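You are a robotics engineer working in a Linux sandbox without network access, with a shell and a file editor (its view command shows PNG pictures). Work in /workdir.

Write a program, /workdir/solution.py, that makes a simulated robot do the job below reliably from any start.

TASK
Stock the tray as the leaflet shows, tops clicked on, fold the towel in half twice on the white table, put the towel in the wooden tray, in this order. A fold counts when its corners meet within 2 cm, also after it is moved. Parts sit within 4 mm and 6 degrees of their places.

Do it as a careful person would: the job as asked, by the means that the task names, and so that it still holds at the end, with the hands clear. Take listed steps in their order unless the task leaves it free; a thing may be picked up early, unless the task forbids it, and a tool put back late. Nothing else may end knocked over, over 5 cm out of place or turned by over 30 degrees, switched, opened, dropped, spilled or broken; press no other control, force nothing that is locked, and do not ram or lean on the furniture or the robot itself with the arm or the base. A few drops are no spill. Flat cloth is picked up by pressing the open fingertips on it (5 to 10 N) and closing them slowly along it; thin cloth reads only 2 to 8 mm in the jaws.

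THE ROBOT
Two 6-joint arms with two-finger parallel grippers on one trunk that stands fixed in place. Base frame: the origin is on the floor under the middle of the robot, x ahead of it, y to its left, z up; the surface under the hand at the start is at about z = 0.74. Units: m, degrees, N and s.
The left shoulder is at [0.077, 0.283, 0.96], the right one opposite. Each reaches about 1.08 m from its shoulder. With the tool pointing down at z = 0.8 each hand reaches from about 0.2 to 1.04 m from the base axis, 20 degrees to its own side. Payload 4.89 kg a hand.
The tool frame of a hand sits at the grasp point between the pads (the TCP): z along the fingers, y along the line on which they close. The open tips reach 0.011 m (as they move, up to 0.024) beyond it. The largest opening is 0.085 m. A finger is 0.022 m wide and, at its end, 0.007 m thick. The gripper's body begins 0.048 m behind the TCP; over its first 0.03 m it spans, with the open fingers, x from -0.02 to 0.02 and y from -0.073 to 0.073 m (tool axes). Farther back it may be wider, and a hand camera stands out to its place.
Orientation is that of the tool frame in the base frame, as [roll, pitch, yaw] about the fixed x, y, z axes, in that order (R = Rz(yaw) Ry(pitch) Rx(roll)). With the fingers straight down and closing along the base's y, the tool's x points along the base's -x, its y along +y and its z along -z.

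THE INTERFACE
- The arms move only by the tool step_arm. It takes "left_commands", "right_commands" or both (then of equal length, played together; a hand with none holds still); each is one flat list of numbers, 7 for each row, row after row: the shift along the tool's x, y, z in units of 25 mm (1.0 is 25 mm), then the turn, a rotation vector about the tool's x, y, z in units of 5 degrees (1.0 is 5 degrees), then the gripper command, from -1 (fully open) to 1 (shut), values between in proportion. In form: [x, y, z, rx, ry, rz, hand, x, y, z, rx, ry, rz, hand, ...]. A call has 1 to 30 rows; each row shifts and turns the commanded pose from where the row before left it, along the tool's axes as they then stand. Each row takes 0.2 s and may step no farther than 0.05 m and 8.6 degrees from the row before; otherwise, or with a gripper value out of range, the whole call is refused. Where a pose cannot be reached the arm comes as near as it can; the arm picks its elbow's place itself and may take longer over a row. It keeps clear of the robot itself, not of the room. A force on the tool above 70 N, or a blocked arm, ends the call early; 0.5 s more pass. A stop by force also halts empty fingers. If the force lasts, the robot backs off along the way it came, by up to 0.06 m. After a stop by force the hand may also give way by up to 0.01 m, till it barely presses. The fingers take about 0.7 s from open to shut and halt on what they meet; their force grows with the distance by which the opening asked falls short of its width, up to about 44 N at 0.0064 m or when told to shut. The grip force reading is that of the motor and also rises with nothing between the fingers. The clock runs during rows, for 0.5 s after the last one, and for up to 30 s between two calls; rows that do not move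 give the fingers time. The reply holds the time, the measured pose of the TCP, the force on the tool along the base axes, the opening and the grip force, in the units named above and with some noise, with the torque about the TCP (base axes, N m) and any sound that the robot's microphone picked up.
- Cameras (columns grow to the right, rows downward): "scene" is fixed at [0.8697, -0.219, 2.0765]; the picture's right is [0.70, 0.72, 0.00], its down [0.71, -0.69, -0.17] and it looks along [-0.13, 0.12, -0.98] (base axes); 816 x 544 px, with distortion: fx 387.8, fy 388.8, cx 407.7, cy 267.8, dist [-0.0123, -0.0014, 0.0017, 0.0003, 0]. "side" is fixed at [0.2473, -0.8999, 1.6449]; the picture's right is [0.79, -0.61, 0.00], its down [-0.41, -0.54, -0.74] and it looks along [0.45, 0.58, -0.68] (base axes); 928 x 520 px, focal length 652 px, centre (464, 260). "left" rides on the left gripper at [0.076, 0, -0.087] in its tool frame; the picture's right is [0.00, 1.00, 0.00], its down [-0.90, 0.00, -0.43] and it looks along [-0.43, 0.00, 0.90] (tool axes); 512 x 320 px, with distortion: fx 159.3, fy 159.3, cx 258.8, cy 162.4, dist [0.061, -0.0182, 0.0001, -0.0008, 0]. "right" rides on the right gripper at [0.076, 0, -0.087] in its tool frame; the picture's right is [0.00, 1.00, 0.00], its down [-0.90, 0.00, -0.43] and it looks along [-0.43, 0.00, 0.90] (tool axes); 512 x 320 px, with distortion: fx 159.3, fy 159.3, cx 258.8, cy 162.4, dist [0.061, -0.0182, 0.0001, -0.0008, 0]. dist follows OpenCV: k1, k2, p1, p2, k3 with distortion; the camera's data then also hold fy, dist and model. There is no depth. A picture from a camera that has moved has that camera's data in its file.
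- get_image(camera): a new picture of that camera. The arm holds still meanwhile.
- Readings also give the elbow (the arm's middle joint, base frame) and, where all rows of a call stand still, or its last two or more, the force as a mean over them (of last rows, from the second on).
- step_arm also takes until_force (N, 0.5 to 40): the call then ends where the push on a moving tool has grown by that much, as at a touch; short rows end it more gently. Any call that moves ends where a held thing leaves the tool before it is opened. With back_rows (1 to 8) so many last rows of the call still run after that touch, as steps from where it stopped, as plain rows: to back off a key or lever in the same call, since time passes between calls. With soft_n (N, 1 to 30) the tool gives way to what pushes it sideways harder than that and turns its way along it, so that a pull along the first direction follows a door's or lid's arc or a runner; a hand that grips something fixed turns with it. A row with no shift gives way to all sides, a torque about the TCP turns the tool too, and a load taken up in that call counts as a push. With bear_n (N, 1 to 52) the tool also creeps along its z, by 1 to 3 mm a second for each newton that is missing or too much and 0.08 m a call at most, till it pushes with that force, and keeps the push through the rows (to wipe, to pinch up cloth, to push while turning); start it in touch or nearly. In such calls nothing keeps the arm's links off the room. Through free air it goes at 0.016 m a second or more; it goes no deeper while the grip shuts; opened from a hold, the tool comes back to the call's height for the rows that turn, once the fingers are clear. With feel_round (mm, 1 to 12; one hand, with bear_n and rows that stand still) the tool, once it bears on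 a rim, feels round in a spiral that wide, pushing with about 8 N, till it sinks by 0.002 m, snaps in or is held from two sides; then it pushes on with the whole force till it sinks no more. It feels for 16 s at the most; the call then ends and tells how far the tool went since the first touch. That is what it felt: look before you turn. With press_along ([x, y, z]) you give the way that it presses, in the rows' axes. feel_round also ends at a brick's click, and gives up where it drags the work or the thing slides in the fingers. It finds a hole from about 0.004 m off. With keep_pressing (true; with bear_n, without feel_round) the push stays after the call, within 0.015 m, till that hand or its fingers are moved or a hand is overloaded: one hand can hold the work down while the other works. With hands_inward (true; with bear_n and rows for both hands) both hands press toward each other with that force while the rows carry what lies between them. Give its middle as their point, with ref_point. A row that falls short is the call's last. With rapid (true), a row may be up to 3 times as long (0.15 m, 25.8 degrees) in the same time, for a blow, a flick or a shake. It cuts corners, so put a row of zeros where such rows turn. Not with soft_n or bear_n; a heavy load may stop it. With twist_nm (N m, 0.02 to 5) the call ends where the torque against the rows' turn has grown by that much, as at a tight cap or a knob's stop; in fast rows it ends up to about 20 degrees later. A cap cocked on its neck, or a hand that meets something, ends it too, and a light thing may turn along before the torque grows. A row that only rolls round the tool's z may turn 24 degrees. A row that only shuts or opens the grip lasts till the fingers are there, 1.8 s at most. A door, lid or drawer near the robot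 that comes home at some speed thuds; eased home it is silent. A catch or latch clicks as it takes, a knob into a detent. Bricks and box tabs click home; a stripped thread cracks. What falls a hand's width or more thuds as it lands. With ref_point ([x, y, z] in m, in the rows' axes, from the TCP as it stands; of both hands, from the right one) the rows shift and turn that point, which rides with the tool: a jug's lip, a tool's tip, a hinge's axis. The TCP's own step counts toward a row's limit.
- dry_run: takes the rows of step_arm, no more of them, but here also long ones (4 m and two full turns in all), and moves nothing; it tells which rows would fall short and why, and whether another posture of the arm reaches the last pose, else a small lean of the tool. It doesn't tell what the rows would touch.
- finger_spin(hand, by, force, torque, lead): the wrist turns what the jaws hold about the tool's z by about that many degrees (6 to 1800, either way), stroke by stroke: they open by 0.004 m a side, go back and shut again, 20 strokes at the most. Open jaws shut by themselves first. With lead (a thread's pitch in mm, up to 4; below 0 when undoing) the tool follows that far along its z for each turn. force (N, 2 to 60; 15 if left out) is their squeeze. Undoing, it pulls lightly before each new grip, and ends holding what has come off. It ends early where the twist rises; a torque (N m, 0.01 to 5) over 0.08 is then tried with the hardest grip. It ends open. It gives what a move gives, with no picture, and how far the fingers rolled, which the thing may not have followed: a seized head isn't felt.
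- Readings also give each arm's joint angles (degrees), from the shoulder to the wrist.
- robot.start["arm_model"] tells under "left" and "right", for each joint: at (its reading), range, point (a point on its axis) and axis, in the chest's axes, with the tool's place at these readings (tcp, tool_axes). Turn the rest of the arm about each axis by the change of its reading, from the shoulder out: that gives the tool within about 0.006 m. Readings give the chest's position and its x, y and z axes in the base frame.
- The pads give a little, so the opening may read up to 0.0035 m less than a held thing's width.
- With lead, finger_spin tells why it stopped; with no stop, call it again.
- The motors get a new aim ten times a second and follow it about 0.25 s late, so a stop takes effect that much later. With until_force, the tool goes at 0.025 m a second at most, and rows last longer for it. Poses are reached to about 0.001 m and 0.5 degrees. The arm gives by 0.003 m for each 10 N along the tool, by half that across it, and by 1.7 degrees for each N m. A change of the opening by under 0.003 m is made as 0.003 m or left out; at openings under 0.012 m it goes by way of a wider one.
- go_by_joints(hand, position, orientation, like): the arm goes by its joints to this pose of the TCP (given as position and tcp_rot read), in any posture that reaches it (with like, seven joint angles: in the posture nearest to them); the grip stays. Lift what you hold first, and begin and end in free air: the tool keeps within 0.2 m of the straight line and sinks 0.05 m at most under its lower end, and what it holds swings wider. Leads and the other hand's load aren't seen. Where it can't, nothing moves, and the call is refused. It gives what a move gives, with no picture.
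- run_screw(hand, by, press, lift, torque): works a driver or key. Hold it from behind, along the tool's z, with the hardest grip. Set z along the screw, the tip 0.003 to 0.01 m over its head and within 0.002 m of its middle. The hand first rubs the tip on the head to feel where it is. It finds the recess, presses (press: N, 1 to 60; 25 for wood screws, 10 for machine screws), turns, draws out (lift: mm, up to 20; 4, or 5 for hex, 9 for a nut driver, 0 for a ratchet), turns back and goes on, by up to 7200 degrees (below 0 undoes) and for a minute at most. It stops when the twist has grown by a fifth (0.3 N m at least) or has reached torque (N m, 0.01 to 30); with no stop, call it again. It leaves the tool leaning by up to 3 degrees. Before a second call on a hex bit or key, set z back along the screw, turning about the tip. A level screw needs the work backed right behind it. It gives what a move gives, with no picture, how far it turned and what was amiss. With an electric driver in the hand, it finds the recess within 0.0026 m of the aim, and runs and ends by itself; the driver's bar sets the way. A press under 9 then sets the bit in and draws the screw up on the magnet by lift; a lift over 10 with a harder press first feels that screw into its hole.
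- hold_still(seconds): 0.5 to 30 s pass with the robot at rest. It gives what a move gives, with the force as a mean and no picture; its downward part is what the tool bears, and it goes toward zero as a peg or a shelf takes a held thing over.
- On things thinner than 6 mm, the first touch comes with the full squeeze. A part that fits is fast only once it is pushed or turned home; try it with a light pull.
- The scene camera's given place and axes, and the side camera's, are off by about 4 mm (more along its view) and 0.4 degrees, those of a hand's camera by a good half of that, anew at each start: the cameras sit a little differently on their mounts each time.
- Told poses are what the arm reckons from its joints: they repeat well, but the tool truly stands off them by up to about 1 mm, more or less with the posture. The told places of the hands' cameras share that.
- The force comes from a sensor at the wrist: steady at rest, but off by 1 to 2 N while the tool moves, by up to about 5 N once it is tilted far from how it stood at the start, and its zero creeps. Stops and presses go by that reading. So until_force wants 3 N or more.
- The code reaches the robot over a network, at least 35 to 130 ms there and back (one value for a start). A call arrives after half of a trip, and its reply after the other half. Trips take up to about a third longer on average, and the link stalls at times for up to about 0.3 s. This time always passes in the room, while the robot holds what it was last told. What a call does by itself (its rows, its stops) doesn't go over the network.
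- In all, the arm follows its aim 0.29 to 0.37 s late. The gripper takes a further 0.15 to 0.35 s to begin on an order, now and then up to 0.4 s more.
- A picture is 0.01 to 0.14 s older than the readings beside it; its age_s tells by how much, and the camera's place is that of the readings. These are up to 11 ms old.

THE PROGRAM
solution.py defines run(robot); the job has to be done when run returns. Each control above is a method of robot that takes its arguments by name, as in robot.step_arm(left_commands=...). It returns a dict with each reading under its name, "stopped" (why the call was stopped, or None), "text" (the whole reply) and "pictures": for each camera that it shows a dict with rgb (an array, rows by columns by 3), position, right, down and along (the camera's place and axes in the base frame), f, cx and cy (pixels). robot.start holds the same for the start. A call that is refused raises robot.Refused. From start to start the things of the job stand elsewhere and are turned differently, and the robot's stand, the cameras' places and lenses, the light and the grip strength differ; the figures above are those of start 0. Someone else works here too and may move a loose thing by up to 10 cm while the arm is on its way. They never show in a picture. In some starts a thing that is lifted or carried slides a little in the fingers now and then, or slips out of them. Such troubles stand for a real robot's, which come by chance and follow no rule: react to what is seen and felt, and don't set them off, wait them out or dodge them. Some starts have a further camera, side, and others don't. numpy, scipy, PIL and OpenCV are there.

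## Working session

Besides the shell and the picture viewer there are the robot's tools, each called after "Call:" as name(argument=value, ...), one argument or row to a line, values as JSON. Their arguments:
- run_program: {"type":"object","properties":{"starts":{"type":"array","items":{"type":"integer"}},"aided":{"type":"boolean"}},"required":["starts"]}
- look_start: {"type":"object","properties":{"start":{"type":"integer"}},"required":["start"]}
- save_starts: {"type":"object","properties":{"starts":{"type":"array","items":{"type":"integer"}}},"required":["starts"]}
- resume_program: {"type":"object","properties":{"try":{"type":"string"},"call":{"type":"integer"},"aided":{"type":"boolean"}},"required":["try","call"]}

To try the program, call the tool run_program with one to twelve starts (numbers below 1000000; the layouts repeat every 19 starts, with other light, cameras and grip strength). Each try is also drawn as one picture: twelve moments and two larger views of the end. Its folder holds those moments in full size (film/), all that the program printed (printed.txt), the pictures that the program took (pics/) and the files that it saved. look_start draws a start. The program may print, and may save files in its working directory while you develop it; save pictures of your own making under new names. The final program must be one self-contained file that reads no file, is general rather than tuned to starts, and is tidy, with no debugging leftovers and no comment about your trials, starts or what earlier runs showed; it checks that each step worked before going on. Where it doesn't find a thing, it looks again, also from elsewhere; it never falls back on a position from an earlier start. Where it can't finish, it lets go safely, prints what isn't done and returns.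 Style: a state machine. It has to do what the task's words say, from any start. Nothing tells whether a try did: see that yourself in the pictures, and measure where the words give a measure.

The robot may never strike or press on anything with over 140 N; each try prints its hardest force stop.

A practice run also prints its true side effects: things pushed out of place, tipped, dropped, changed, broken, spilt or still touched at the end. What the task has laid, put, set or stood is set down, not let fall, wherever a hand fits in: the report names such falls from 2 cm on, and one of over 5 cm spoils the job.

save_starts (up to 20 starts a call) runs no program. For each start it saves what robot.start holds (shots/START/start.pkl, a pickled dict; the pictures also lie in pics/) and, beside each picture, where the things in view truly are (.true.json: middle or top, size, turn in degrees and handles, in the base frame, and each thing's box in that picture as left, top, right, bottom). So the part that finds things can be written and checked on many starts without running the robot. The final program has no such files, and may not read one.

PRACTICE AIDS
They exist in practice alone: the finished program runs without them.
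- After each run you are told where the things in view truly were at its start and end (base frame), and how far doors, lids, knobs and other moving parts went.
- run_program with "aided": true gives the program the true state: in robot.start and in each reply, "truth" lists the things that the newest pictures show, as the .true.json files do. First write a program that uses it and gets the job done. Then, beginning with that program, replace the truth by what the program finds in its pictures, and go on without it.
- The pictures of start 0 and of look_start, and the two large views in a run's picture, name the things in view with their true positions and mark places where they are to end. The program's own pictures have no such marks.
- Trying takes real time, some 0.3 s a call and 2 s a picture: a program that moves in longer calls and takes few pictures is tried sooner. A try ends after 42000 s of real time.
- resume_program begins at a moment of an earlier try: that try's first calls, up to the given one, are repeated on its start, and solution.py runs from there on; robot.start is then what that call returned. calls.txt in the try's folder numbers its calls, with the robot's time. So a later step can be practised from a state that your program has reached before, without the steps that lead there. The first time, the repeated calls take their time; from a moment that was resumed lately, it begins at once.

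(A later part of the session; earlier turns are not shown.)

```bash
cd /workdir && wc -l dev/src/*.py dev/*.py && cat dev/src/a_geometry.py dev/src/b_vision.py
```

```text
   248 dev/src/a_geometry.py
   242 dev/src/b_vision.py
   189 dev/src/c_parts.py
   105 dev/src/d_room.py
   112 dev/src/e_worker.py
   204 dev/src/f_stock.py
    66 dev/src/g_cloth.py
    16 dev/src/z_main.py
     9 dev/build.py
    29 dev/common.py
  1182 dev/core.py
    18 dev/crop.py
    61 dev/exp.py
   175 dev/find.py
    68 dev/hooks.py
    12 dev/ld.py
   155 dev/lib.py
    15 dev/mont.py
    11 dev/moves.py
    98 dev/parts.py
    17 dev/pv.py
   135 dev/see.py
    43 dev/t_cal.py
    14 dev/t_corner.py
    24 dev/t_face.py
    23 dev/t_hang.py
    22 dev/t_holes.py
    16 dev/t_l.py
    20 dev/t_leaf.py
    30 dev/t_near.py
    32 dev/t_prof.py
    15 dev/t_scene.py
    20 dev/t_sv.py
    27 dev/t_way.py
    20 dev/top.py
     9 dev/v.py
    46 dev/world.py
    25 dev/x_base.py
    71 dev/x_lib.py
   158 dev/x_t1.py
    39 dev/x_t2.py
  3821 total
import re
from collections import Counter
from dataclasses import dataclass

import cv2
import numpy as np
from scipy.optimize import least_squares
from scipy.spatial.transform import Rotation, Slerp

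HANDS = ("left", "right")
SIDE = {"left": 1.0, "right": -1.0}
OTHER = {"left": "right", "right": "left"}
UP = np.array([0.0, 0.0, 1.0])
OPEN = 0.085
CAMERA = np.array([0.076, 0.0, -0.087])
CAMERA_AXES = np.array([[0.0, 1.0, 0.0], [-0.902, 0.0, -0.431], [-0.431, 0.0, 0.902]])
MOUNT_SPREAD = np.array([0.003, 0.003, 0.006, 0.005, 0.005, 0.005])

TABLE, TABLE_Z = np.array([0.70, 1.20]), 0.74
TRAY, TRAY_TOP, TRAY_FLOOR = np.array([0.28, 0.284]), 0.766, 0.746
WELLS = np.array([[0.102, 0.066 * k, 0.0] for k in (1.5, 0.5, -0.5, -1.5)])
HOLDER = np.array([0.10, 0.044])


class Trouble(Exception):
    """A step did not turn out as it should."""


# ---------------------------------------------------------------- geometry

def unit(v):
    v = np.asarray(v, float)
    return v / (np.linalg.norm(v, axis=-1, keepdims=True) + 1e-12)


def heading(deg):
    return np.array([np.cos(np.radians(deg)), np.sin(np.radians(deg)), 0.0])


def bearing(v):
    return np.degrees(np.arctan2(v[1], v[0]))


def turn(axis, deg):
    return Rotation.from_rotvec(unit(axis) * np.radians(deg)).as_matrix()


def tool(yaw=0.0, pitch=0.0):
    """Fingers down and closing along y, swung forward by pitch, then turned by yaw."""
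    return turn(UP, yaw) @ turn([0, 1, 0], -pitch) @ np.diag([-1.0, 1.0, -1.0])


def at(xy, z):
    return np.array([xy[0], xy[1], z], float)


def apart(a, b):
    """The level distance between two points."""
    return float(np.hypot(a[0] - b[0], a[1] - b[1]))


def raised(pose, by):
    return pose[0] + by * UP, pose[1]


def angle_between(a, b):
    return np.degrees(np.arccos(np.clip((np.sum(a * b) - 1) / 2, -1, 1)))


def frame(axis):
    """A rotation whose z is the given axis."""
    z = unit(axis)
    x = unit(np.cross([0, 1, 0] if abs(z[1]) < 0.9 else [1, 0, 0], z))
    return np.c_[x, np.cross(z, x), z]


def circle(count):
    a = np.linspace(0, 2 * np.pi, count, endpoint=False)
    return np.c_[np.cos(a), np.sin(a), 0 * a]


def square(reach, step):
    a = np.arange(-reach, reach + step / 2, step)
    return np.stack(np.meshgrid(a, a, [0.0]), -1).reshape(-1, 3)


def ramp(value, low, high):
    return np.clip((value - low) / (high - low), 0, 1)


def effort(a, b):
    """The number of full-speed rows between two poses."""
    return max(np.linalg.norm(b[0] - a[0]) / 0.048, angle_between(a[1], b[1]) / 8.3)


def length(poses):
    return sum(effort(a, b) for a, b in zip(poses, poses[1:]))


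def sweep(poses, count):
    """count poses, evenly spaced in effort, from just after the first pose to the last."""
    marks = np.cumsum([0.0] + [effort(a, b) + 1e-6 for a, b in zip(poses, poses[1:])])
    ts = np.minimum(np.linspace(0, marks[-1], count + 1)[1:], marks[-1])
    places = np.array([np.interp(ts, marks, column) for column in np.array([p for p, _ in poses]).T]).T
    return list(zip(places, Slerp(marks, Rotation.from_matrix([R for _, R in poses]))(ts).as_matrix()))


# ---------------------------------------------------------------- the arms

def azimuth(hand, p):
    """The direction in which the arm lies when its hand hangs over p."""
    d = np.array(p[:2]) - [0.06, 0.42 * SIDE[hand]]
    return bearing(d) + SIDE[hand] * np.degrees(np.arcsin(0.134 / max(np.linalg.norm(d), 0.2)))


def posture(hand, pose, bend=16):
    """The wrist's roll and the places of the elbow and the wrist joints; None if the pose is out of easy reach."""
    (p, R), side = pose, SIDE[hand]
    base, flange = np.array([0.06, 0.42 * side, 0.96]), p - 0.242 * R[:, 2]
    out = heading(azimuth(hand, flange))
    across = np.array([-out[1], out[0], 0.0])
    if apart(flange, base) < 0.2 or abs(R[:, 2] @ across) > 0.95:
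        return None
    link = unit(np.cross(R[:, 2], across))
    wrist = flange - 0.1 * link
    x, z = (wrist - base) @ out, wrist[2] - base[2]
    elbow = np.arccos(np.clip((x * x + z * z - 0.425 ** 2 - 0.392 ** 2) / (2 * 0.425 * 0.392), -1, 1))
    shoulder = np.arctan2(x, z) - np.arctan2(0.392 * np.sin(elbow), 0.425 + 0.392 * np.cos(elbow))
    nod = np.degrees(shoulder + elbow + np.arctan2(link[2], link @ out))
    roll = np.degrees(np.arctan2(R[:, 1] @ link, -R[:, 0] @ link))
    if not (bend < np.degrees(elbow) < 148 and shoulder > -0.6 and -50 < nod < 255 and abs(roll) < 173 - bend / 2):
        return None
    return roll, np.array([base + 0.425 * (np.sin(shoulder) * out + np.cos(shoulder) * UP),
                           wrist + 0.127 * side * across, wrist, flange])


def leaning(hand, p, yaw=None):
    """The pose at p with the fingers down, or leaning outward just enough to be reached."""
    out = azimuth(hand, p)
    for lean in range(0, 91, 3):
        pose = np.array(p, float), turn(heading(out - 90), lean) @ tool(out if yaw is None else yaw)
        if posture(hand, pose, 26):
            break
    return pose


def within(hand, pose):
    """The pose, drawn in or pushed out just enough to be reached."""
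    out = heading(azimuth(hand, pose[0]))
    shifted = [(pose[0] + d * out, pose[1]) for d in sorted(np.arange(-20, 11) / 100, key=abs)]
    return next((pose for pose in shifted if posture(hand, pose, 14)), pose)


def tip_reach(opening):
    """How far the fingertips stand beyond the tool's origin."""
    return 0.025 - 0.014 * (opening / OPEN) ** 2.4


def hand_spheres(opening):
    """The fingers (first 18), the gripper's body, its camera and the wrist, as x, y, z, radius in tool axes."""
    tip, half = tip_reach(opening), opening / 2
    finger = [(x, half + 0.004, tip - d, 0.0045) for x in (-0.0075, 0, 0.0075) for d in (0.0045, 0.012)]
    finger += [(x, half + 0.006, tip - 0.022, 0.007) for x in (-0.005, 0.005)] + [(0, half + 0.009, tip - 0.035, 0.011)]
    knuckle = [(0, half + 0.014, tip - 0.049, 0.014), (0, 0.032 + 0.5 * half, -0.052, 0.02), (0, 0.045, -0.075, 0.022)]
    body = [(0, 0, -0.068, 0.021), (0, 0, -0.105, 0.042), (0, 0, -0.15, 0.045), (0, 0, -0.2, 0.05),
            (0.082, 0, -0.098, 0.028), (0.05, 0, -0.12, 0.015), (-0.048, 0, -0.13, 0.022)]
    return np.array([(x, s * y, z, r) for x, y, z, r in finger + knuckle for s in (-1, 1)] + body)


def carried(spheres, pose):
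    return np.c_[spheres[:, :3] @ pose[1].T + pose[0], spheres[:, 3]]


def arm_spheres(hand, pose):
    """The forearm and the wrist; none if the pose is out of reach."""
    arm = posture(hand, pose, 0)
    joints = np.vstack([np.linspace(*arm[1][:2], 6), arm[1][2:]]) if arm else np.zeros((0, 3))
    return np.c_[joints, np.full(len(joints), 0.062)]


def whole_arm(hand, pose):
    return np.vstack([arm_spheres(hand, pose), carried(hand_spheres(OPEN)[18:], pose)])


def between(a, b):
    """The least gap between two sets of spheres."""
    return (np.linalg.norm(a[:, None, :3] - b[:, :3], axis=-1) - a[:, 3:] - b[:, 3]).min(initial=1.0)


class Rig:
    """Moves the hands through poses given in the base frame."""

    def __init__(self, robot):
        self.robot, self.reply = robot, robot.start
        self.opening = {hand: OPEN if self.width(hand) > 0.08 else 0.0 for hand in HANDS}
        self.clicks = 0

    def pose(self, hand):
        R = Rotation.from_euler("xyz", self.reply[hand + "_tcp_rot"], degrees=True).as_matrix()
        return np.array(self.reply[hand + "_position"], float), R

    def width(self, hand):
        return self.reply[hand + "_width"]

    def force(self, hand):
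        return np.array(self.reply.get(hand + "_mean force", self.reply[hand + "_contact_force"]))

    def play(self, paths, openings=None, **options):
        """Runs one pose a row for each hand in paths. Returns why it was stopped, or None."""
        rows, widths = {}, {}
        for hand, path in paths.items():
            widths[hand] = np.broadcast_to((openings or {}).get(hand, self.opening[hand]), len(path))
            rows[hand] = [[*R0.T @ (p - p0) / 0.025, *Rotation.from_matrix(R0.T @ R).as_rotvec(degrees=True) / 5,
                           np.clip(1 - 2 * w / OPEN, -1, 1)]
                          for (p0, R0), (p, R), w in zip([self.pose(hand)] + path, path, widths[hand])]
            self.opening[hand] = float(widths[hand][-1])
        for k in range(0, max(map(len, rows.values())), 30):
            commands = {hand + "_commands": np.ravel(r[k:k + 30]).tolist() for hand, r in rows.items()}
            self.reply = self.robot.step_arm(**commands, **options)
            self.clicks += bool(re.search("heard.*(click|snap)", self.reply["text"]))
            if self.reply["stopped"]:
                break
        return self.reply["stopped"]

    def move(self, goals, pace=1.0, openings=None, rest=0, **options):
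        """goals: for each hand the poses to pass through. pace: the share of the top speed."""
        ways = {hand: [self.pose(hand)] + list(poses) for hand, poses in goals.items()}
        count = int(max(map(length, ways.values())) / pace) + 1
        return self.play({hand: sweep(way, count) + way[-1:] * rest for hand, way in ways.items()}, openings, **options)

    def go(self, hand, *poses, opening=None, **options):
        return self.move({hand: poses}, openings=None if opening is None else {hand: opening}, **options)

    def shift(self, hand, by, **options):
        p, R = self.pose(hand)
        return self.go(hand, (p + by, R), **options)

    def grip(self, hand, opening, rows=1, **options):
        widths = np.linspace(min(self.width(hand), OPEN), opening, rows + 1)[1:]
        return self.play({hand: [self.pose(hand)] * rows}, {hand: widths}, **options)

    def press(self, hand, force, seconds, **options):
        """Bears straight down with this force."""
        pose = self.pose(hand)
        return self.play({hand: [pose] * round(seconds / 0.2)}, bear_n=force, press_along=(-pose[1][2]).tolist(), **options)

    def picture(self, camera):
        return self.robot.get_image(camera=camera)["pictures"][camera]


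# ---------------------------------------------------------------- pictures

def sample(image, pixels):
    """Bilinear samples of an image at pixels (..., 2); zero outside."""
    flat = np.reshape(pixels, (-1, 2)).astype(np.float32)
    values = cv2.remap(image, np.resize(flat, (len(flat) // 512 + 1, 512, 2)), None, cv2.INTER_LINEAR)
    return values.reshape(-1, *image.shape[2:])[:len(flat)].reshape(np.shape(pixels)[:-1] + image.shape[2:])


def slopes(rgb):
    smooth = cv2.GaussianBlur(np.float32(rgb @ [0.3, 0.4, 0.3]), (0, 0), 0.6)
    return np.dstack([cv2.Sobel(smooth, cv2.CV_32F, *d, scale=1 / 8) for d in ((1, 0), (0, 1))])


def table_white(rgb):
    """The colour of the lit table: that of the picture's bright, nearly grey pixels."""
    pixels = rgb[::3, ::3].reshape(-1, 3)
    grey = pixels[np.ptp(pixels, axis=1) <= 0.22 * pixels.max(axis=1)]
    level = grey.min(axis=1)
    return np.median(grey[level >= np.percentile(level, 75)], axis=0) + 1 if len(grey) else np.full(3, 200.0)


def tints(colours):
    """How much each colour, given as a share of the table's white, looks like each material."""
    r, g, b = np.moveaxis(colours, -1, 0)
    top = colours.max(axis=-1) + 0.03
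    hue = (g - b) / (np.maximum(r - b, 0) + 0.02)
    return {"wood": ramp((r - b) / top, 0.2, 0.35) * ramp(hue, 0.2, 0.33) * ramp(hue, 0.95, 0.8),
            "towel": ramp((r - g) / top, 0.08, 0.18) * ramp(hue, 0.36, 0.24),
            "oil": ramp((g - b) / top, 0.15, 0.35) * ramp(hue, 0.8, 1.0),
            "vinegar": ramp((r - g) / top, 0.2, 0.35) * ramp(hue, 0.25, 0.1),
            "black": ramp(top, 0.5, 0.3) * ramp(np.ptp(colours, axis=-1), 0.17, 0.09)}


class View:
    """A picture with its camera. mount: the camera's shift (m) and turn (rad) from where it is told to be."""

    def __init__(self, picture, mount):
        self.rgb = picture["rgb"].astype(np.float32)
        self.told = np.array(picture["position"]), np.array([picture[k] for k in ("right", "down", "along")])
        self.focal = np.array([picture["f"], picture.get("fy", picture["f"])])
        self.middle = np.array([picture["cx"], picture["cy"]])
        self.dist = np.zeros(5) if picture.get("dist") is None else np.array(picture["dist"], float)
        self.free = np.ones(self.rgb.shape[:2], np.float32)
        self.slopes, self.white = slopes(self.rgb), table_white(self.rgb)
        self.remount(mount)

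    def remount(self, mount):
        position, axes = self.told
        self.position = position + mount[:3] @ axes
        self.axes = Rotation.from_rotvec(mount[3:]).as_matrix() @ axes

    def project(self, points):
        c = (points - self.position) @ self.axes.T
        x, y = (np.clip(c[..., k] / np.maximum(c[..., 2], 1e-3), -2, 2) for k in (0, 1))
        k1, k2, p1, p2, k3 = self.dist
        r2 = np.minimum(x * x + y * y, 4.0)
        bulge = 1 + r2 * (k1 + r2 * (k2 + r2 * k3))
        bent = x * bulge + 2 * p1 * x * y + p2 * (r2 + 2 * x * x), y * bulge + 2 * p2 * x * y + p1 * (r2 + 2 * y * y)
        return np.stack(bent, -1) * self.focal + self.middle

    def rays(self, pixels):
        flat = (np.reshape(pixels, (-1, 1, 2)) - self.middle) / self.focal
        xy = cv2.undistortPoints(flat, np.eye(3), self.dist)[:, 0]
        return unit(np.c_[xy, np.ones(len(xy))] @ self.axes).reshape(*np.shape(pixels)[:-1], 3)

    def sees(self, points):
        return sample(self.free, self.project(points)) > 0.9

    def hide(self, spheres):
        """Marks what these spheres cover as unseen."""
        for *centre, radius in spheres:
            sight = centre - self.position
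            if sight @ self.axes[2] > radius:
                rim = centre + radius * circle(14) @ frame(sight).T
                cv2.fillConvexPoly(self.free, np.round(self.project(rim)).astype(np.int32), 0.0)

    def normals(self, points, tangents):
        pixels = self.project(points)
        return pixels, unit(self.project(points + 1e-4 * tangents) - pixels)[..., ::-1] * [1, -1]

    def agreement(self, outline, shifts):
        """How well an outline, moved by each shift, runs along the picture's edges (up to 1).

        An outline is its points, its tangents and the side on which it is lighter (zeros if that is not known)."""
        points, tangents, lighter = outline
        pixels, n = self.normals(points, tangents)
        sign = np.sign(((self.project(points + 1e-4 * lighter) - pixels) * n).sum(1)) * lighter.any(axis=1)
        pixels = self.project(points + shifts[:, None])
        free, g = sample(self.free, pixels), sample(self.slopes, pixels)
        across, along = g[..., 0] * n[:, 0] + g[..., 1] * n[:, 1], g[..., 0] * n[:, 1] - g[..., 1] * n[:, 0]
        power = across ** 2 + along ** 2
        score = np.where(sign, sign * across / (np.sqrt(power) + 6), 0.6 * (across ** 2 - along ** 2) / (power + 6))
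        weight = np.where(sign, 2 / max(np.count_nonzero(sign), 12), 1 / max(np.sum(sign == 0), 30))
        return (score * free) @ weight / np.maximum(free @ weight, 0.7 * weight.sum() + 1e-9)

    def nearest_edges(self, pixels, normals, reach):
        """Where, along each normal, the clearest edge lies, and how far it is to be trusted."""
        steps = np.arange(-reach - 1, reach + 1.01, 0.5)
        line = pixels[:, None] + normals[:, None] * steps[:, None]
        values = sample(self.rgb, line)
        values = (values[:, :-2] + 2 * values[:, 1:-1] + values[:, 2:]) / 4
        slope, offsets = np.linalg.norm(values[:, 2:] - values[:, :-2], axis=-1), steps[2:-2]
        k = np.clip(np.argmax(slope * np.exp(-0.5 * (offsets / reach) ** 2), axis=1), 1, len(offsets) - 2)
        a, b, c = (slope[np.arange(len(k)), k + j] for j in (-1, 0, 1))
        peak = offsets[k] + 0.5 * np.clip(0.5 * (c - a) / np.maximum(2 * b - a - c, 1e-3), -1, 1)
        return pixels + normals * peak[:, None], b / (b + 15) * (sample(self.free, line).min(axis=1) > 0.99)


def fit_outline(views, outline, start, spread, reaches=(4, 2.5, 2), mounted=False):
    """Fits parameters so that outline(parameters, view) lies on edges; returns them and the share that does.

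    With mounted, the last six parameters are the mount of the views' camera."""
    def placed(x, view):
        if mounted:
            view.remount(x[-6:])
        return outline(x, view)

    def misses(u):
        return np.concatenate([t * ((v.project(placed(start + u * spread, v)[0]) - q) * n).sum(1) for v, n, q, t in marks] + [0.3 * u])

    u = np.zeros(len(start))
    for reach in reaches:
        marks = []
        for view in views:
            pixels, normals = view.normals(*placed(start + u * spread, view)[:2])
            marks.append((view, normals, *view.nearest_edges(pixels, normals, reach)))
        u = least_squares(misses, u, loss="cauchy", f_scale=0.15 * reach, max_nfev=8).x
    trust = np.concatenate([mark[3] for mark in marks])
    return start + u * spread, trust[np.abs(misses(u)[:len(trust)]) < 0.6 * trust].sum() / (trust.sum() + 1)


def mean_under(image, mask):
    return cv2.filter2D(np.float32(image), -1, np.float32(mask / mask.sum()))


class Chart:
    """A level grid over a part of the room; rows run along x, columns along y."""

    def __init__(self, low, high, step):
        self.low, self.step = np.array(low[:2], float), step
        self.xy = np.stack(np.meshgrid(*[np.arange(a, b, step) for a, b in zip(self.low, high)], indexing="ij"), -1)

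    def points(self, z):
        return np.dstack([self.xy, np.full(self.xy.shape[:2], z)])

    def draw(self, view, z):
        """The view's colours, as shares of white, as they would lie at height z, and where it sees them."""
        pixels = view.project(self.points(z))
        return sample(view.rgb, pixels) / view.white, sample(view.free, pixels)

    def read(self, image, points):
        return sample(np.float32(image), (np.asarray(points)[..., 1::-1] - self.low[::-1]) / self.step)

    def kernel(self, reach):
        a = np.arange(-round(reach / self.step), round(reach / self.step) + 1) * self.step
        return np.stack(np.meshgrid(a, a, indexing="ij"), -1)

    def disc(self, radius):
        return np.uint8(np.linalg.norm(self.kernel(radius), axis=-1) <= radius)

    def around(self, image, outer, inner=-1.0):
        """The mean of the image over a disc or ring about each cell."""
        r = np.linalg.norm(self.kernel(outer), axis=-1)
        return mean_under(image, (r <= outer) & (r > inner))

    def near(self, point, radius):
        return np.linalg.norm(self.xy - point[:2], axis=-1) < radius

    def peaks(self, score, count=1, gap=0.0):
        score, found = score.copy(), []
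        for _ in range(count):
            k = np.unravel_index(score.argmax(), score.shape)
            found.append((score[k], self.xy[k]))
            score[self.near(self.xy[k], gap)] = -np.inf
        return found


# ---------------------------------------------------------------- the table and what stands fast on it

def rectangle(size, count):
    """Points along a rectangle about the origin, their tangents and the outward normals."""
    normals = np.repeat([heading(a) for a in (0, 90, 180, 270)], count, axis=0)
    tangents = np.cross(UP, normals)
    return (normals + tangents * np.tile(np.linspace(-0.92, 0.92, count), 4)[:, None]) * np.r_[size / 2, 0], tangents, normals


def joined(*outlines):
    return tuple(np.vstack(column) for column in zip(*outlines))


def table_outline(centre):
    """The table's edges, but for the one at the wall."""
    points, tangents, normals = rectangle(TABLE, 50)
    return points[50:] + at(centre, TABLE_Z), tangents[50:], -normals[50:]


def tray_outline(tray, view, wells=range(4)):
    """The silhouette of a tray at x, y, yaw and the rims of these wells."""
    R, out = turn(UP, tray[2]), circle(24)
    points, tangents, normals = rectangle(TRAY, 20)
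    points[:, 2] = np.where((((view.told[0] - at(tray, 0)) @ R - points) * normals).sum(1) > 0, TABLE_Z, TRAY_TOP)
    rims = [(WELLS[k] + 0.0217 * out + TRAY_TOP * UP, np.cross(UP, out), out) for k in wells]
    points, tangents, normals = (column @ R.T for column in joined((points, tangents, normals), *rims))
    return points + at(tray, 0), tangents, normals


def find_table(view):
    shifts = Chart((0.45, -0.4), (1.2, 0.3), 0.005).points(0).reshape(-1, 3)
    scores = np.concatenate([view.agreement(table_outline((0, 0)), part) for part in np.array_split(shifts, 10)])
    return scores.max(), shifts[scores.argmax(), :2]


def find_block(view, table, size, yaws):
    """How clearly a wooden block of this size is seen on the table, and its x, y and yaw."""
    chart = Chart(table - TABLE / 2, table + TABLE / 2, 0.004)
    colours, seen = chart.draw(view, 0.758)
    wood, found = tints(colours)["wood"] * seen, []
    for yaw in yaws:
        edge = (np.abs(chart.kernel(0.75 * max(size) + 0.02) @ turn(UP, yaw)[:2, :2]) - size / 2).max(axis=-1)
        score, xy = chart.peaks(mean_under(wood, (edge < 0) & (edge > -0.02)) - mean_under(wood, (edge > 0.004) & (edge < 0.02)))[0]
        found.append((score, np.r_[xy, yaw]))
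    return max(found, key=lambda f: f[0])


def find_leaflet(view, table):
    """How clearly the leaflet is seen, and its x, y and yaw, from the three brown trays drawn on it."""
    colours = view.rgb / view.white
    brown = np.float32(tints(colours)["wood"] * ramp(colours.mean(2), 0.6, 0.45))
    shifts = Chart(table + [-0.05, -0.5], table + [0.3, 0.35], 0.006).points(0).reshape(-1, 1, 3)
    drawings = np.array([[0.72, 0.29, 0.2, 0.15], [0.13, -0.64, 0.28, 0.17], [-0.6, -0.57, 0.25, 0.34]])

    def level(yaw, size):
        u, v = (drawings[:, :2] + size * circle(10)[:, None, :2] * drawings[:, 2:]).reshape(-1, 2).T
        face = np.c_[-0.0215 + 0.0735 * v, 0.21 * u, 0.8725 + 0.1325 * v]
        return sample(brown, view.project(face @ turn(UP, yaw).T + shifts)).mean(1)

    scores = {yaw: level(yaw, 0.75) - level(yaw, 1.4) for yaw in range(-30, 31, 3)}
    yaw = max(scores, key=lambda a: scores[a].max())
    return scores[yaw].max(), np.r_[shifts[scores[yaw].argmax(), 0, :2], yaw]
```

```bash
cd /workdir && cat dev/src/c_parts.py dev/src/d_room.py
```

```text
# ---------------------------------------------------------------- the parts

DARK, PLAIN, SHINY, UNUSED = range(4)


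class Shape:
    """A turned part, in mm. profile: rows of height, radius and the look from there on.
    marks: circles on it, as x, y, height, radius and 1 if they are darker inside, -1 if lighter."""

    def __init__(self, profile, marks=()):
        self.z, self.r = np.array(profile, float).T[:2] / 1000
        self.looks, self.height = [row[2] for row in profile], self.z[-1]
        rims = [(0, 0, z, r, look == DARK, False) for z, r, look in profile if look != UNUSED]
        rows = []
        for x, y, z, r, sign, mark in rims + [(*m, True) for m in marks]:
            out = circle(int(4 + r) * (1 + mark))
            rows.append(np.c_[(out * r + [x, y, z]) / 1000, np.cross(UP, out), out * sign, np.full(len(out), mark)])
        self.circles = np.vstack(rows)

    def flanks(self, eye):
        """The silhouette lines seen from eye, and the streaks of light between them on metal."""
        rows = []
        for z0, z1, r0, r1, look in zip(self.z, self.z[1:], self.r, self.r[1:], self.looks):
            if z1 - z0 < 0.003 or look == UNUSED:
                continue
            count, slope = int((z1 - z0) / 0.004) + 1, (r1 - r0) / (z1 - z0)
            z = z0 + (z1 - z0) * (np.arange(count) + 0.5) / count
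            r = r0 + slope * (z - z0)
            cosine = (r - slope * (z - eye[2])) / (np.hypot(*eye[:2]) + 1e-9)
            for share in (-1, -0.45, -0.15, 0.15, 0.45, 1) if look == SHINY else (-1, 1):
                a = np.arctan2(eye[1], eye[0]) + share * np.arccos(np.clip(cosine, -1, 1))
                out = np.c_[np.cos(a), np.sin(a), 0 * a]
                row = np.c_[out[:, :2] * r[:, None], z, out * slope + UP, out * (look == DARK), np.full(count, abs(share) < 1)]
                rows.append(row[np.abs(cosine) < 1])
        return rows

    def outline(self, foot, axes, view):
        """The silhouette and the marks that the part shows to this view."""
        eye = (view.position - foot) @ axes
        rows = np.vstack([self.circles] + self.flanks(eye))
        steps = np.arange(-0.081, 0.082, 0.002)
        way = rows[:, None, :3] + unit(eye - rows[:, :3])[:, None] * steps[:, None]
        inside = np.hypot(way[..., 0], way[..., 1]) < np.interp(way[..., 2], self.z, self.r, 0, 0) - 0.0003
        rows = rows[~(inside & ((steps > 0) | (rows[:, 9:] == 0))).any(axis=1)]
        return foot + rows[:, :3] @ axes.T, rows[:, 3:6] @ axes.T, rows[:, 6:9] @ axes.T


@dataclass
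class Kind:
    shape: Shape
    count: int
    widest: float       # the height at which it shows best from above
    tips: float         # the height of the fingertips when it is taken standing
    width: float        # what the jaws then read
    sure: float         # the agreement from which on it counts as seen


CRUET = Shape([(0, 20, UNUSED), (54, 20, DARK), (63, 19.7, DARK), (73, 18, DARK), (85, 10.5, DARK), (102, 10.5, DARK)],
              [(0, 0, 102, 7.2, 1)])
SALT = Shape([(0, 20, PLAIN), (51, 20, PLAIN), (51.1, 16.8, PLAIN), (60, 16.8, PLAIN)], [(0, 0, 60, 13.6, 1), (0, 0, 60, 17, -1)])
PEPPER = Shape([(0, 20, UNUSED), (25, 20, DARK), (51, 20, DARK), (51.1, 16.8, DARK), (60, 16.8, DARK)])
TOP = Shape([(0, 21, PLAIN), (12, 21, PLAIN), (17, 15.5, PLAIN)], [(x, y, 17, 1.5, 1) for x, y, _ in 8.2 * circle(6)])
POURER = Shape([(0, 6.8, DARK), (12, 7, DARK), (12.1, 11.5, SHINY), (21, 11, PLAIN), (21.1, 4, SHINY), (52, 2.2, PLAIN)],
               [(0, 0, 12, 7, 1)])
KINDS = {"oil": Kind(CRUET, 1, 0.068, 0.044, 0.04, 0.4), "vinegar": Kind(CRUET, 1, 0.068, 0.044, 0.04, 0.4),
         "pepper": Kind(PEPPER, 1, 0.048, 0.03, 0.04, 0.5), "top": Kind(TOP, 2, 0.015, 0.003, 0.042, 0.35),
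         "salt": Kind(SALT, 1, 0.06, 0.03, 0.04, 0.26), "pourer": Kind(POURER, 2, 0.012, 0.002, 0.022, 0.42)}


@dataclass(eq=False)
class Part:
    name: str
    foot: np.ndarray
    axes: np.ndarray
    score: float = 0.0

    @property
    def kind(self):
        return KINDS[self.name]

    @property
    def upright(self):
        return self.axes[2, 2] > 0.9

    def point(self, along):
        return self.foot + along * self.axes[:, 2]

    def middle(self):
        return self.point(0.016 if self.name == "pourer" else self.kind.shape.height / 2)

    def moved(self, pose, to):
        """The part as it is once the hand that holds it has gone from one pose to another."""
        R = to[1] @ pose[1].T
        return Part(self.name, to[0] + R @ (self.foot - pose[0]), R @ self.axes)

    def slices(self):
        shape = self.kind.shape
        z = np.union1d(shape.z, np.arange(0, shape.height, 0.012))
        return np.c_[self.foot + z[:, None] * self.axes[:, 2], np.interp(z, shape.z, shape.r)]

    def posts(self):
        """Upright cylinders (x, y, radius, top) that hold the part."""
        x, y, z, r = self.slices().T
        return np.c_[x, y, r, z + r * np.hypot(*self.axes[:2, 2])]

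    def spheres(self):
        """Small spheres on the part's skin."""
        rim = circle(6) @ self.axes.T
        return np.vstack([np.c_[s[:3] + max(s[3] - 0.004, 0) * rim, np.full(6, 0.004)] for s in self.slices()])


def resting(name, xy, step=10):
    """The poses (foot, axes) in which such a part may rest with its telling end at xy."""
    if name == "pourer":
        lying = [turn(UP, yaw) @ turn([0, 1, 0], 94) for yaw in range(0, 360, step)]
        return [(at(xy, TABLE_Z + 0.0117) - 0.006 * axes[:, 2], axes) for axes in lying]
    return [(at(xy, TABLE_Z), turn(UP, yaw)) for yaw in (range(0, 60, 10) if name == "top" else [0])]


def best_pose(views, name, poses, shifts):
    """The part in the best of these poses, each tried at all shifts."""
    shape = KINDS[name].shape
    scores = np.array([np.mean([view.agreement(shape.outline(*pose, view), shifts) for view in views], 0) for pose in poses])
    i, k = np.unravel_index(scores.argmax(), scores.shape)
    return Part(name, poses[i][0] + shifts[k], poses[i][1], scores[i, k])


def fit_part(views, name, poses, reach):
    """The part that fits the views best within reach of these poses, slid and turned on the level."""
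    part = best_pose(views, name, poses, square(reach, 0.0012))
    for reach, spread in ((0.0016, 7), (0.0006, 2.5)):
        pivot = part.point(0.007)
        turns = [turn(UP, a) for a in (np.linspace(-spread, spread, 5) if len(poses) > 1 else [0])]
        part = best_pose(views, name, [(pivot + T @ (part.foot - pivot), T @ part.axes) for T in turns], square(reach, reach / 3))
    return part


def likeness(name, chart, view):
    """For each cell, how much it looks as if such a part were there, and whether the view sees it."""
    colours, seen = chart.draw(view, TABLE_Z + KINDS[name].widest)
    if name in ("salt", "top"):
        gy, gx = np.moveaxis(slopes(colours * 200), -1, 0)
        x, y = np.moveaxis(chart.kernel(0.024), -1, 0)
        band, a = (np.hypot(x, y) > 0.011) & (np.hypot(x, y) < (0.02 if name == "salt" else 0.023)), 2 * np.arctan2(y, x)
        score = sum(cv2.filter2D(np.float32(d / (gx ** 2 + gy ** 2 + 4)), -1, np.float32(k * band / band.sum()))
                    for d, k in ((gx ** 2 - gy ** 2, np.cos(a)), (2 * gx * gy, np.sin(a))))
        score *= chart.around(ramp(colours.min(axis=2), 0.3, 0.5), 0.016)
    else:
        tint = tints(colours)[name if name in ("oil", "vinegar") else "black"]
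        radius = 0.0055 if name == "pourer" else 0.015
        score = chart.around(tint, radius) - chart.around(tint, radius + 0.016, radius + 0.007)
    return score, ramp(chart.around(seen, 0.025), 0.8, 1)


def blend(chart, views, measure):
    """The mean of measure(view) -> (values, seen) over the views, the steep ones counting most."""
    total, weights = 0, 0.1
    for view in views:
        values, seen = measure(view)
        slant = np.linalg.norm(chart.xy - view.position[:2], axis=-1) / (view.position[2] - TABLE_Z)
        weight = seen * np.exp(-(slant / 0.9) ** 2)
        total, weights = total + weight * values, weights + weight
    return total / weights


def candidates(name, chart, views, allowed):
    """The likeliest places of such a part, each fitted to the two views that see it most steeply."""
    found = []
    likely = blend(chart, views, lambda view: likeness(name, chart, view))
    for level, xy in chart.peaks(np.where(allowed, likely, -1), KINDS[name].count + 3, 0.03):
        seeing = sorted((v for v in views if v.sees(at(xy, 0.77) + 0.02 * circle(6)).all()), key=lambda v: apart(v.position, xy))
        if seeing and level > 0.15:
            part = fit_part(seeing[:2], name, resting(name, xy, 20), 0.004 if name == "pourer" else 0.012)
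            found.append((part.score + 0.6 * level, part))
    return [part for _, part in sorted(found, key=lambda f: -f[0])]


def towel_mask(chart, views, z):
    """Where the checked cloth lies."""
    def checks(view):
        colours, seen = chart.draw(view, z)
        red = np.uint8(tints(colours)["towel"] > 0.5)
        return cv2.morphologyEx(red, cv2.MORPH_CLOSE, chart.disc(0.025)), ramp(chart.around(seen, 0.015), 0.8, 1)

    mask = cv2.morphologyEx(np.uint8(blend(chart, views, checks) > 0.45), cv2.MORPH_OPEN, chart.disc(0.008))
    count, labels, stats, _ = cv2.connectedComponentsWithStats(mask)
    return labels == 1 + stats[1:, cv2.CC_STAT_AREA].argmax() if count > 1 else mask > 0


# ---------------------------------------------------------------- keeping clear of things

PARKED = {"left": (np.array([0.36, 0.44, 1.15]), tool(10)), "right": (np.array([0.36, -0.5, 1.15]), tool(-20))}
STRAY = 0.1


def box_gap(points, place, size, top):
    d = np.abs((points - at(place, TABLE_Z)) @ turn(UP, place[2])) - [*size / 2, top - TABLE_Z]
    return np.linalg.norm(np.maximum(d, 0), axis=-1) + np.minimum(d.max(axis=-1), 0)


def post_gap(points, posts):
    """The distance of each point to the nearest upright cylinder (rows of x, y, radius, top)."""
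    side = np.hypot(points[:, :1] - posts[:, 0], points[:, 1:2] - posts[:, 1]) - posts[:, 2]
    over = points[:, 2:3] - posts[:, 3]
    gap = np.hypot(np.maximum(side, 0), np.maximum(over, 0)) + np.minimum(np.maximum(side, over), 0)
    return gap.min(axis=1, initial=1.0)


class Room:
    """What is known to stand where, and the poses and ways that keep clear of it."""

    def __init__(self, table, tray, holder, leaflet):
        self.table, self.tray, self.holder, self.leaflet = table, tray, holder, leaflet
        self.loose, self.placed, self.towel = [], {}, np.zeros((0, 4))

    def well(self, k, z=TRAY_FLOOR):
        return at(self.tray, z) + turn(UP, self.tray[2]) @ WELLS[k]

    def fixed_gap(self, points):
        """The distance of each point to the tray, the holder, the leaflet and the walls."""
        back, across, up = ((points - at(self.leaflet, TABLE_Z)) @ turn(UP, self.leaflet[2])).T
        sides = np.c_[0.485 * up - 0.875 * (back + 0.1), np.abs(across) - 0.215, up - 0.27]
        return np.min([box_gap(points, self.tray, TRAY, TRAY_TOP), box_gap(points, self.holder, HOLDER, TABLE_Z + 0.02),
                       np.linalg.norm(np.maximum(sides, 0), axis=1) + np.minimum(sides.max(axis=1), 0),
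                       self.table[0] + 0.35 - points[:, 0], self.table[1] + 0.68 - points[:, 1]], axis=0)

    def gap(self, spheres, target=None, towel=True, wary=0.0):
        """The least distance of these spheres to anything but the target. wary: how far loose parts may have strayed."""
        posts = [part.posts() + [0, 0, wary * (part in self.loose), 0] for part in self.loose + list(self.placed.values()) if part is not target]
        posts = np.vstack(posts + [self.towel[:len(self.towel) * towel]])
        gaps = np.minimum(self.fixed_gap(spheres[:, :3]), post_gap(spheres[:, :3], posts)) - spheres[:, 3]
        return min(gaps.min(), 10 * (spheres[:, 2] - spheres[:, 3] - TABLE_Z).min())

    def clearance(self, hand, poses, spheres, bend=16, **options):
        """The least gap of the arm and these spheres of its hand over the poses; below 0 if one is out of reach."""
        postures = [posture(hand, pose, bend) for pose in poses]
        if None in postures or np.abs(np.diff([roll for roll, _ in postures])).max(initial=0) > 90:
            return -1.0
        swept = np.vstack([np.vstack([arm_spheres(hand, pose), carried(spheres, pose)]) for pose in poses])
        return min(self.gap(swept, **options), between(swept, whole_arm(OTHER[hand], PARKED[OTHER[hand]])) - 0.05)

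    def way(self, hand, start, goal, spheres):
        """Poses that lead from start to goal as low as is safe."""
        half, tried = sweep([start, goal], 2)[0], []
        for z in min(start[0][2], goal[0][2]) + np.arange(0, 0.36, 0.02):
            a, b = (within(hand, (at(p, max(p[2], z)), R)) for p, R in (start, goal))
            for R in (half[1], turn(UP, 180) @ half[1]):
                way = [a, within(hand, ((a[0] + b[0]) / 2, R)), b]
                gap = self.clearance(hand, sweep(way, int(2 * length(way)) + 2), spheres, 6, wary=STRAY)
                if gap > 0.012:
                    return way + [goal]
                tried.append((gap, way + [goal]))
                if gap > -1:
                    break
        gap, way = max(tried, key=lambda t: t[0])
        if gap < -0.02:
            raise Trouble(f"no clear way for the {hand} hand")
        return way

    def lookout(self, hand, point, like, opening, distance=0.125):
        """A pose near the orientation like whose camera sees the point from as straight above as may be."""
        out, spheres, options = azimuth(hand, point), hand_spheres(opening), []
        for R in [like] + [turn(heading(out - 90), lean) @ tool(out + yaw) for lean in (0, 15, 30, 45) for yaw in range(-150, 151, 30)]:
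            for slant in (0, 12, 24, 36, 48):
                sight = turn(heading(out - 90), slant) @ -UP
                across, down, along = CAMERA_AXES @ R.T @ sight
                if abs(across) < 0.7 * along and -0.65 * along < down < -0.1 * along:
                    options += [(2 * slant + 0.2 * angle_between(R, like) + 400 * more, (point - (distance + more) * sight - R @ CAMERA, R))
                                for more in (0, 0.02, 0.04, 0.06, 0.08, 0.1, 0.14)]
        for _, pose in sorted(options, key=lambda o: o[0]):
            if self.clearance(hand, [pose], spheres, 22, wary=STRAY) > 0.014:
                return pose
        raise Trouble(f"no place for the {hand} hand to look from")

    def grasp(self, hand, part, options, opening):
        """Of the options (cost, pose), the one with the best mix of cost and room; None if none is safe."""
        spheres, scored = hand_spheres(opening), []
        for cost, pose in options:
            gap = self.clearance(hand, [pose, raised(pose, 0.1)], spheres, target=part, towel=False)
            body = carried(spheres[18:], pose)
            if gap > 0.002 and (post_gap(body[:, :3], part.posts()) - body[:, 3]).min() > 0.003:
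                cloth = (post_gap(carried(spheres, pose)[:, :3], self.towel) - spheres[:, 3]).min()
                scored.append((cost + 4000 * max(0.015 - gap, 0) + 1500 * max(0.01 - cloth, 0), pose))
        return min(scored, key=lambda s: s[0], default=(0, None))[1]


def pinching(point, tips, yaw, pitch, width):
    """The pose whose fingertips end at height tips, their lower corner at the point if they lean."""
    R = tool(yaw, pitch)
    corner = 0.008 * np.clip(pitch / 30, -1, 1)
    drop = abs((0.011 * np.sign(pitch) - corner) * np.sin(np.radians(pitch)))
    return at(point, tips + drop) - R @ [corner, 0, tip_reach(width)], R
```

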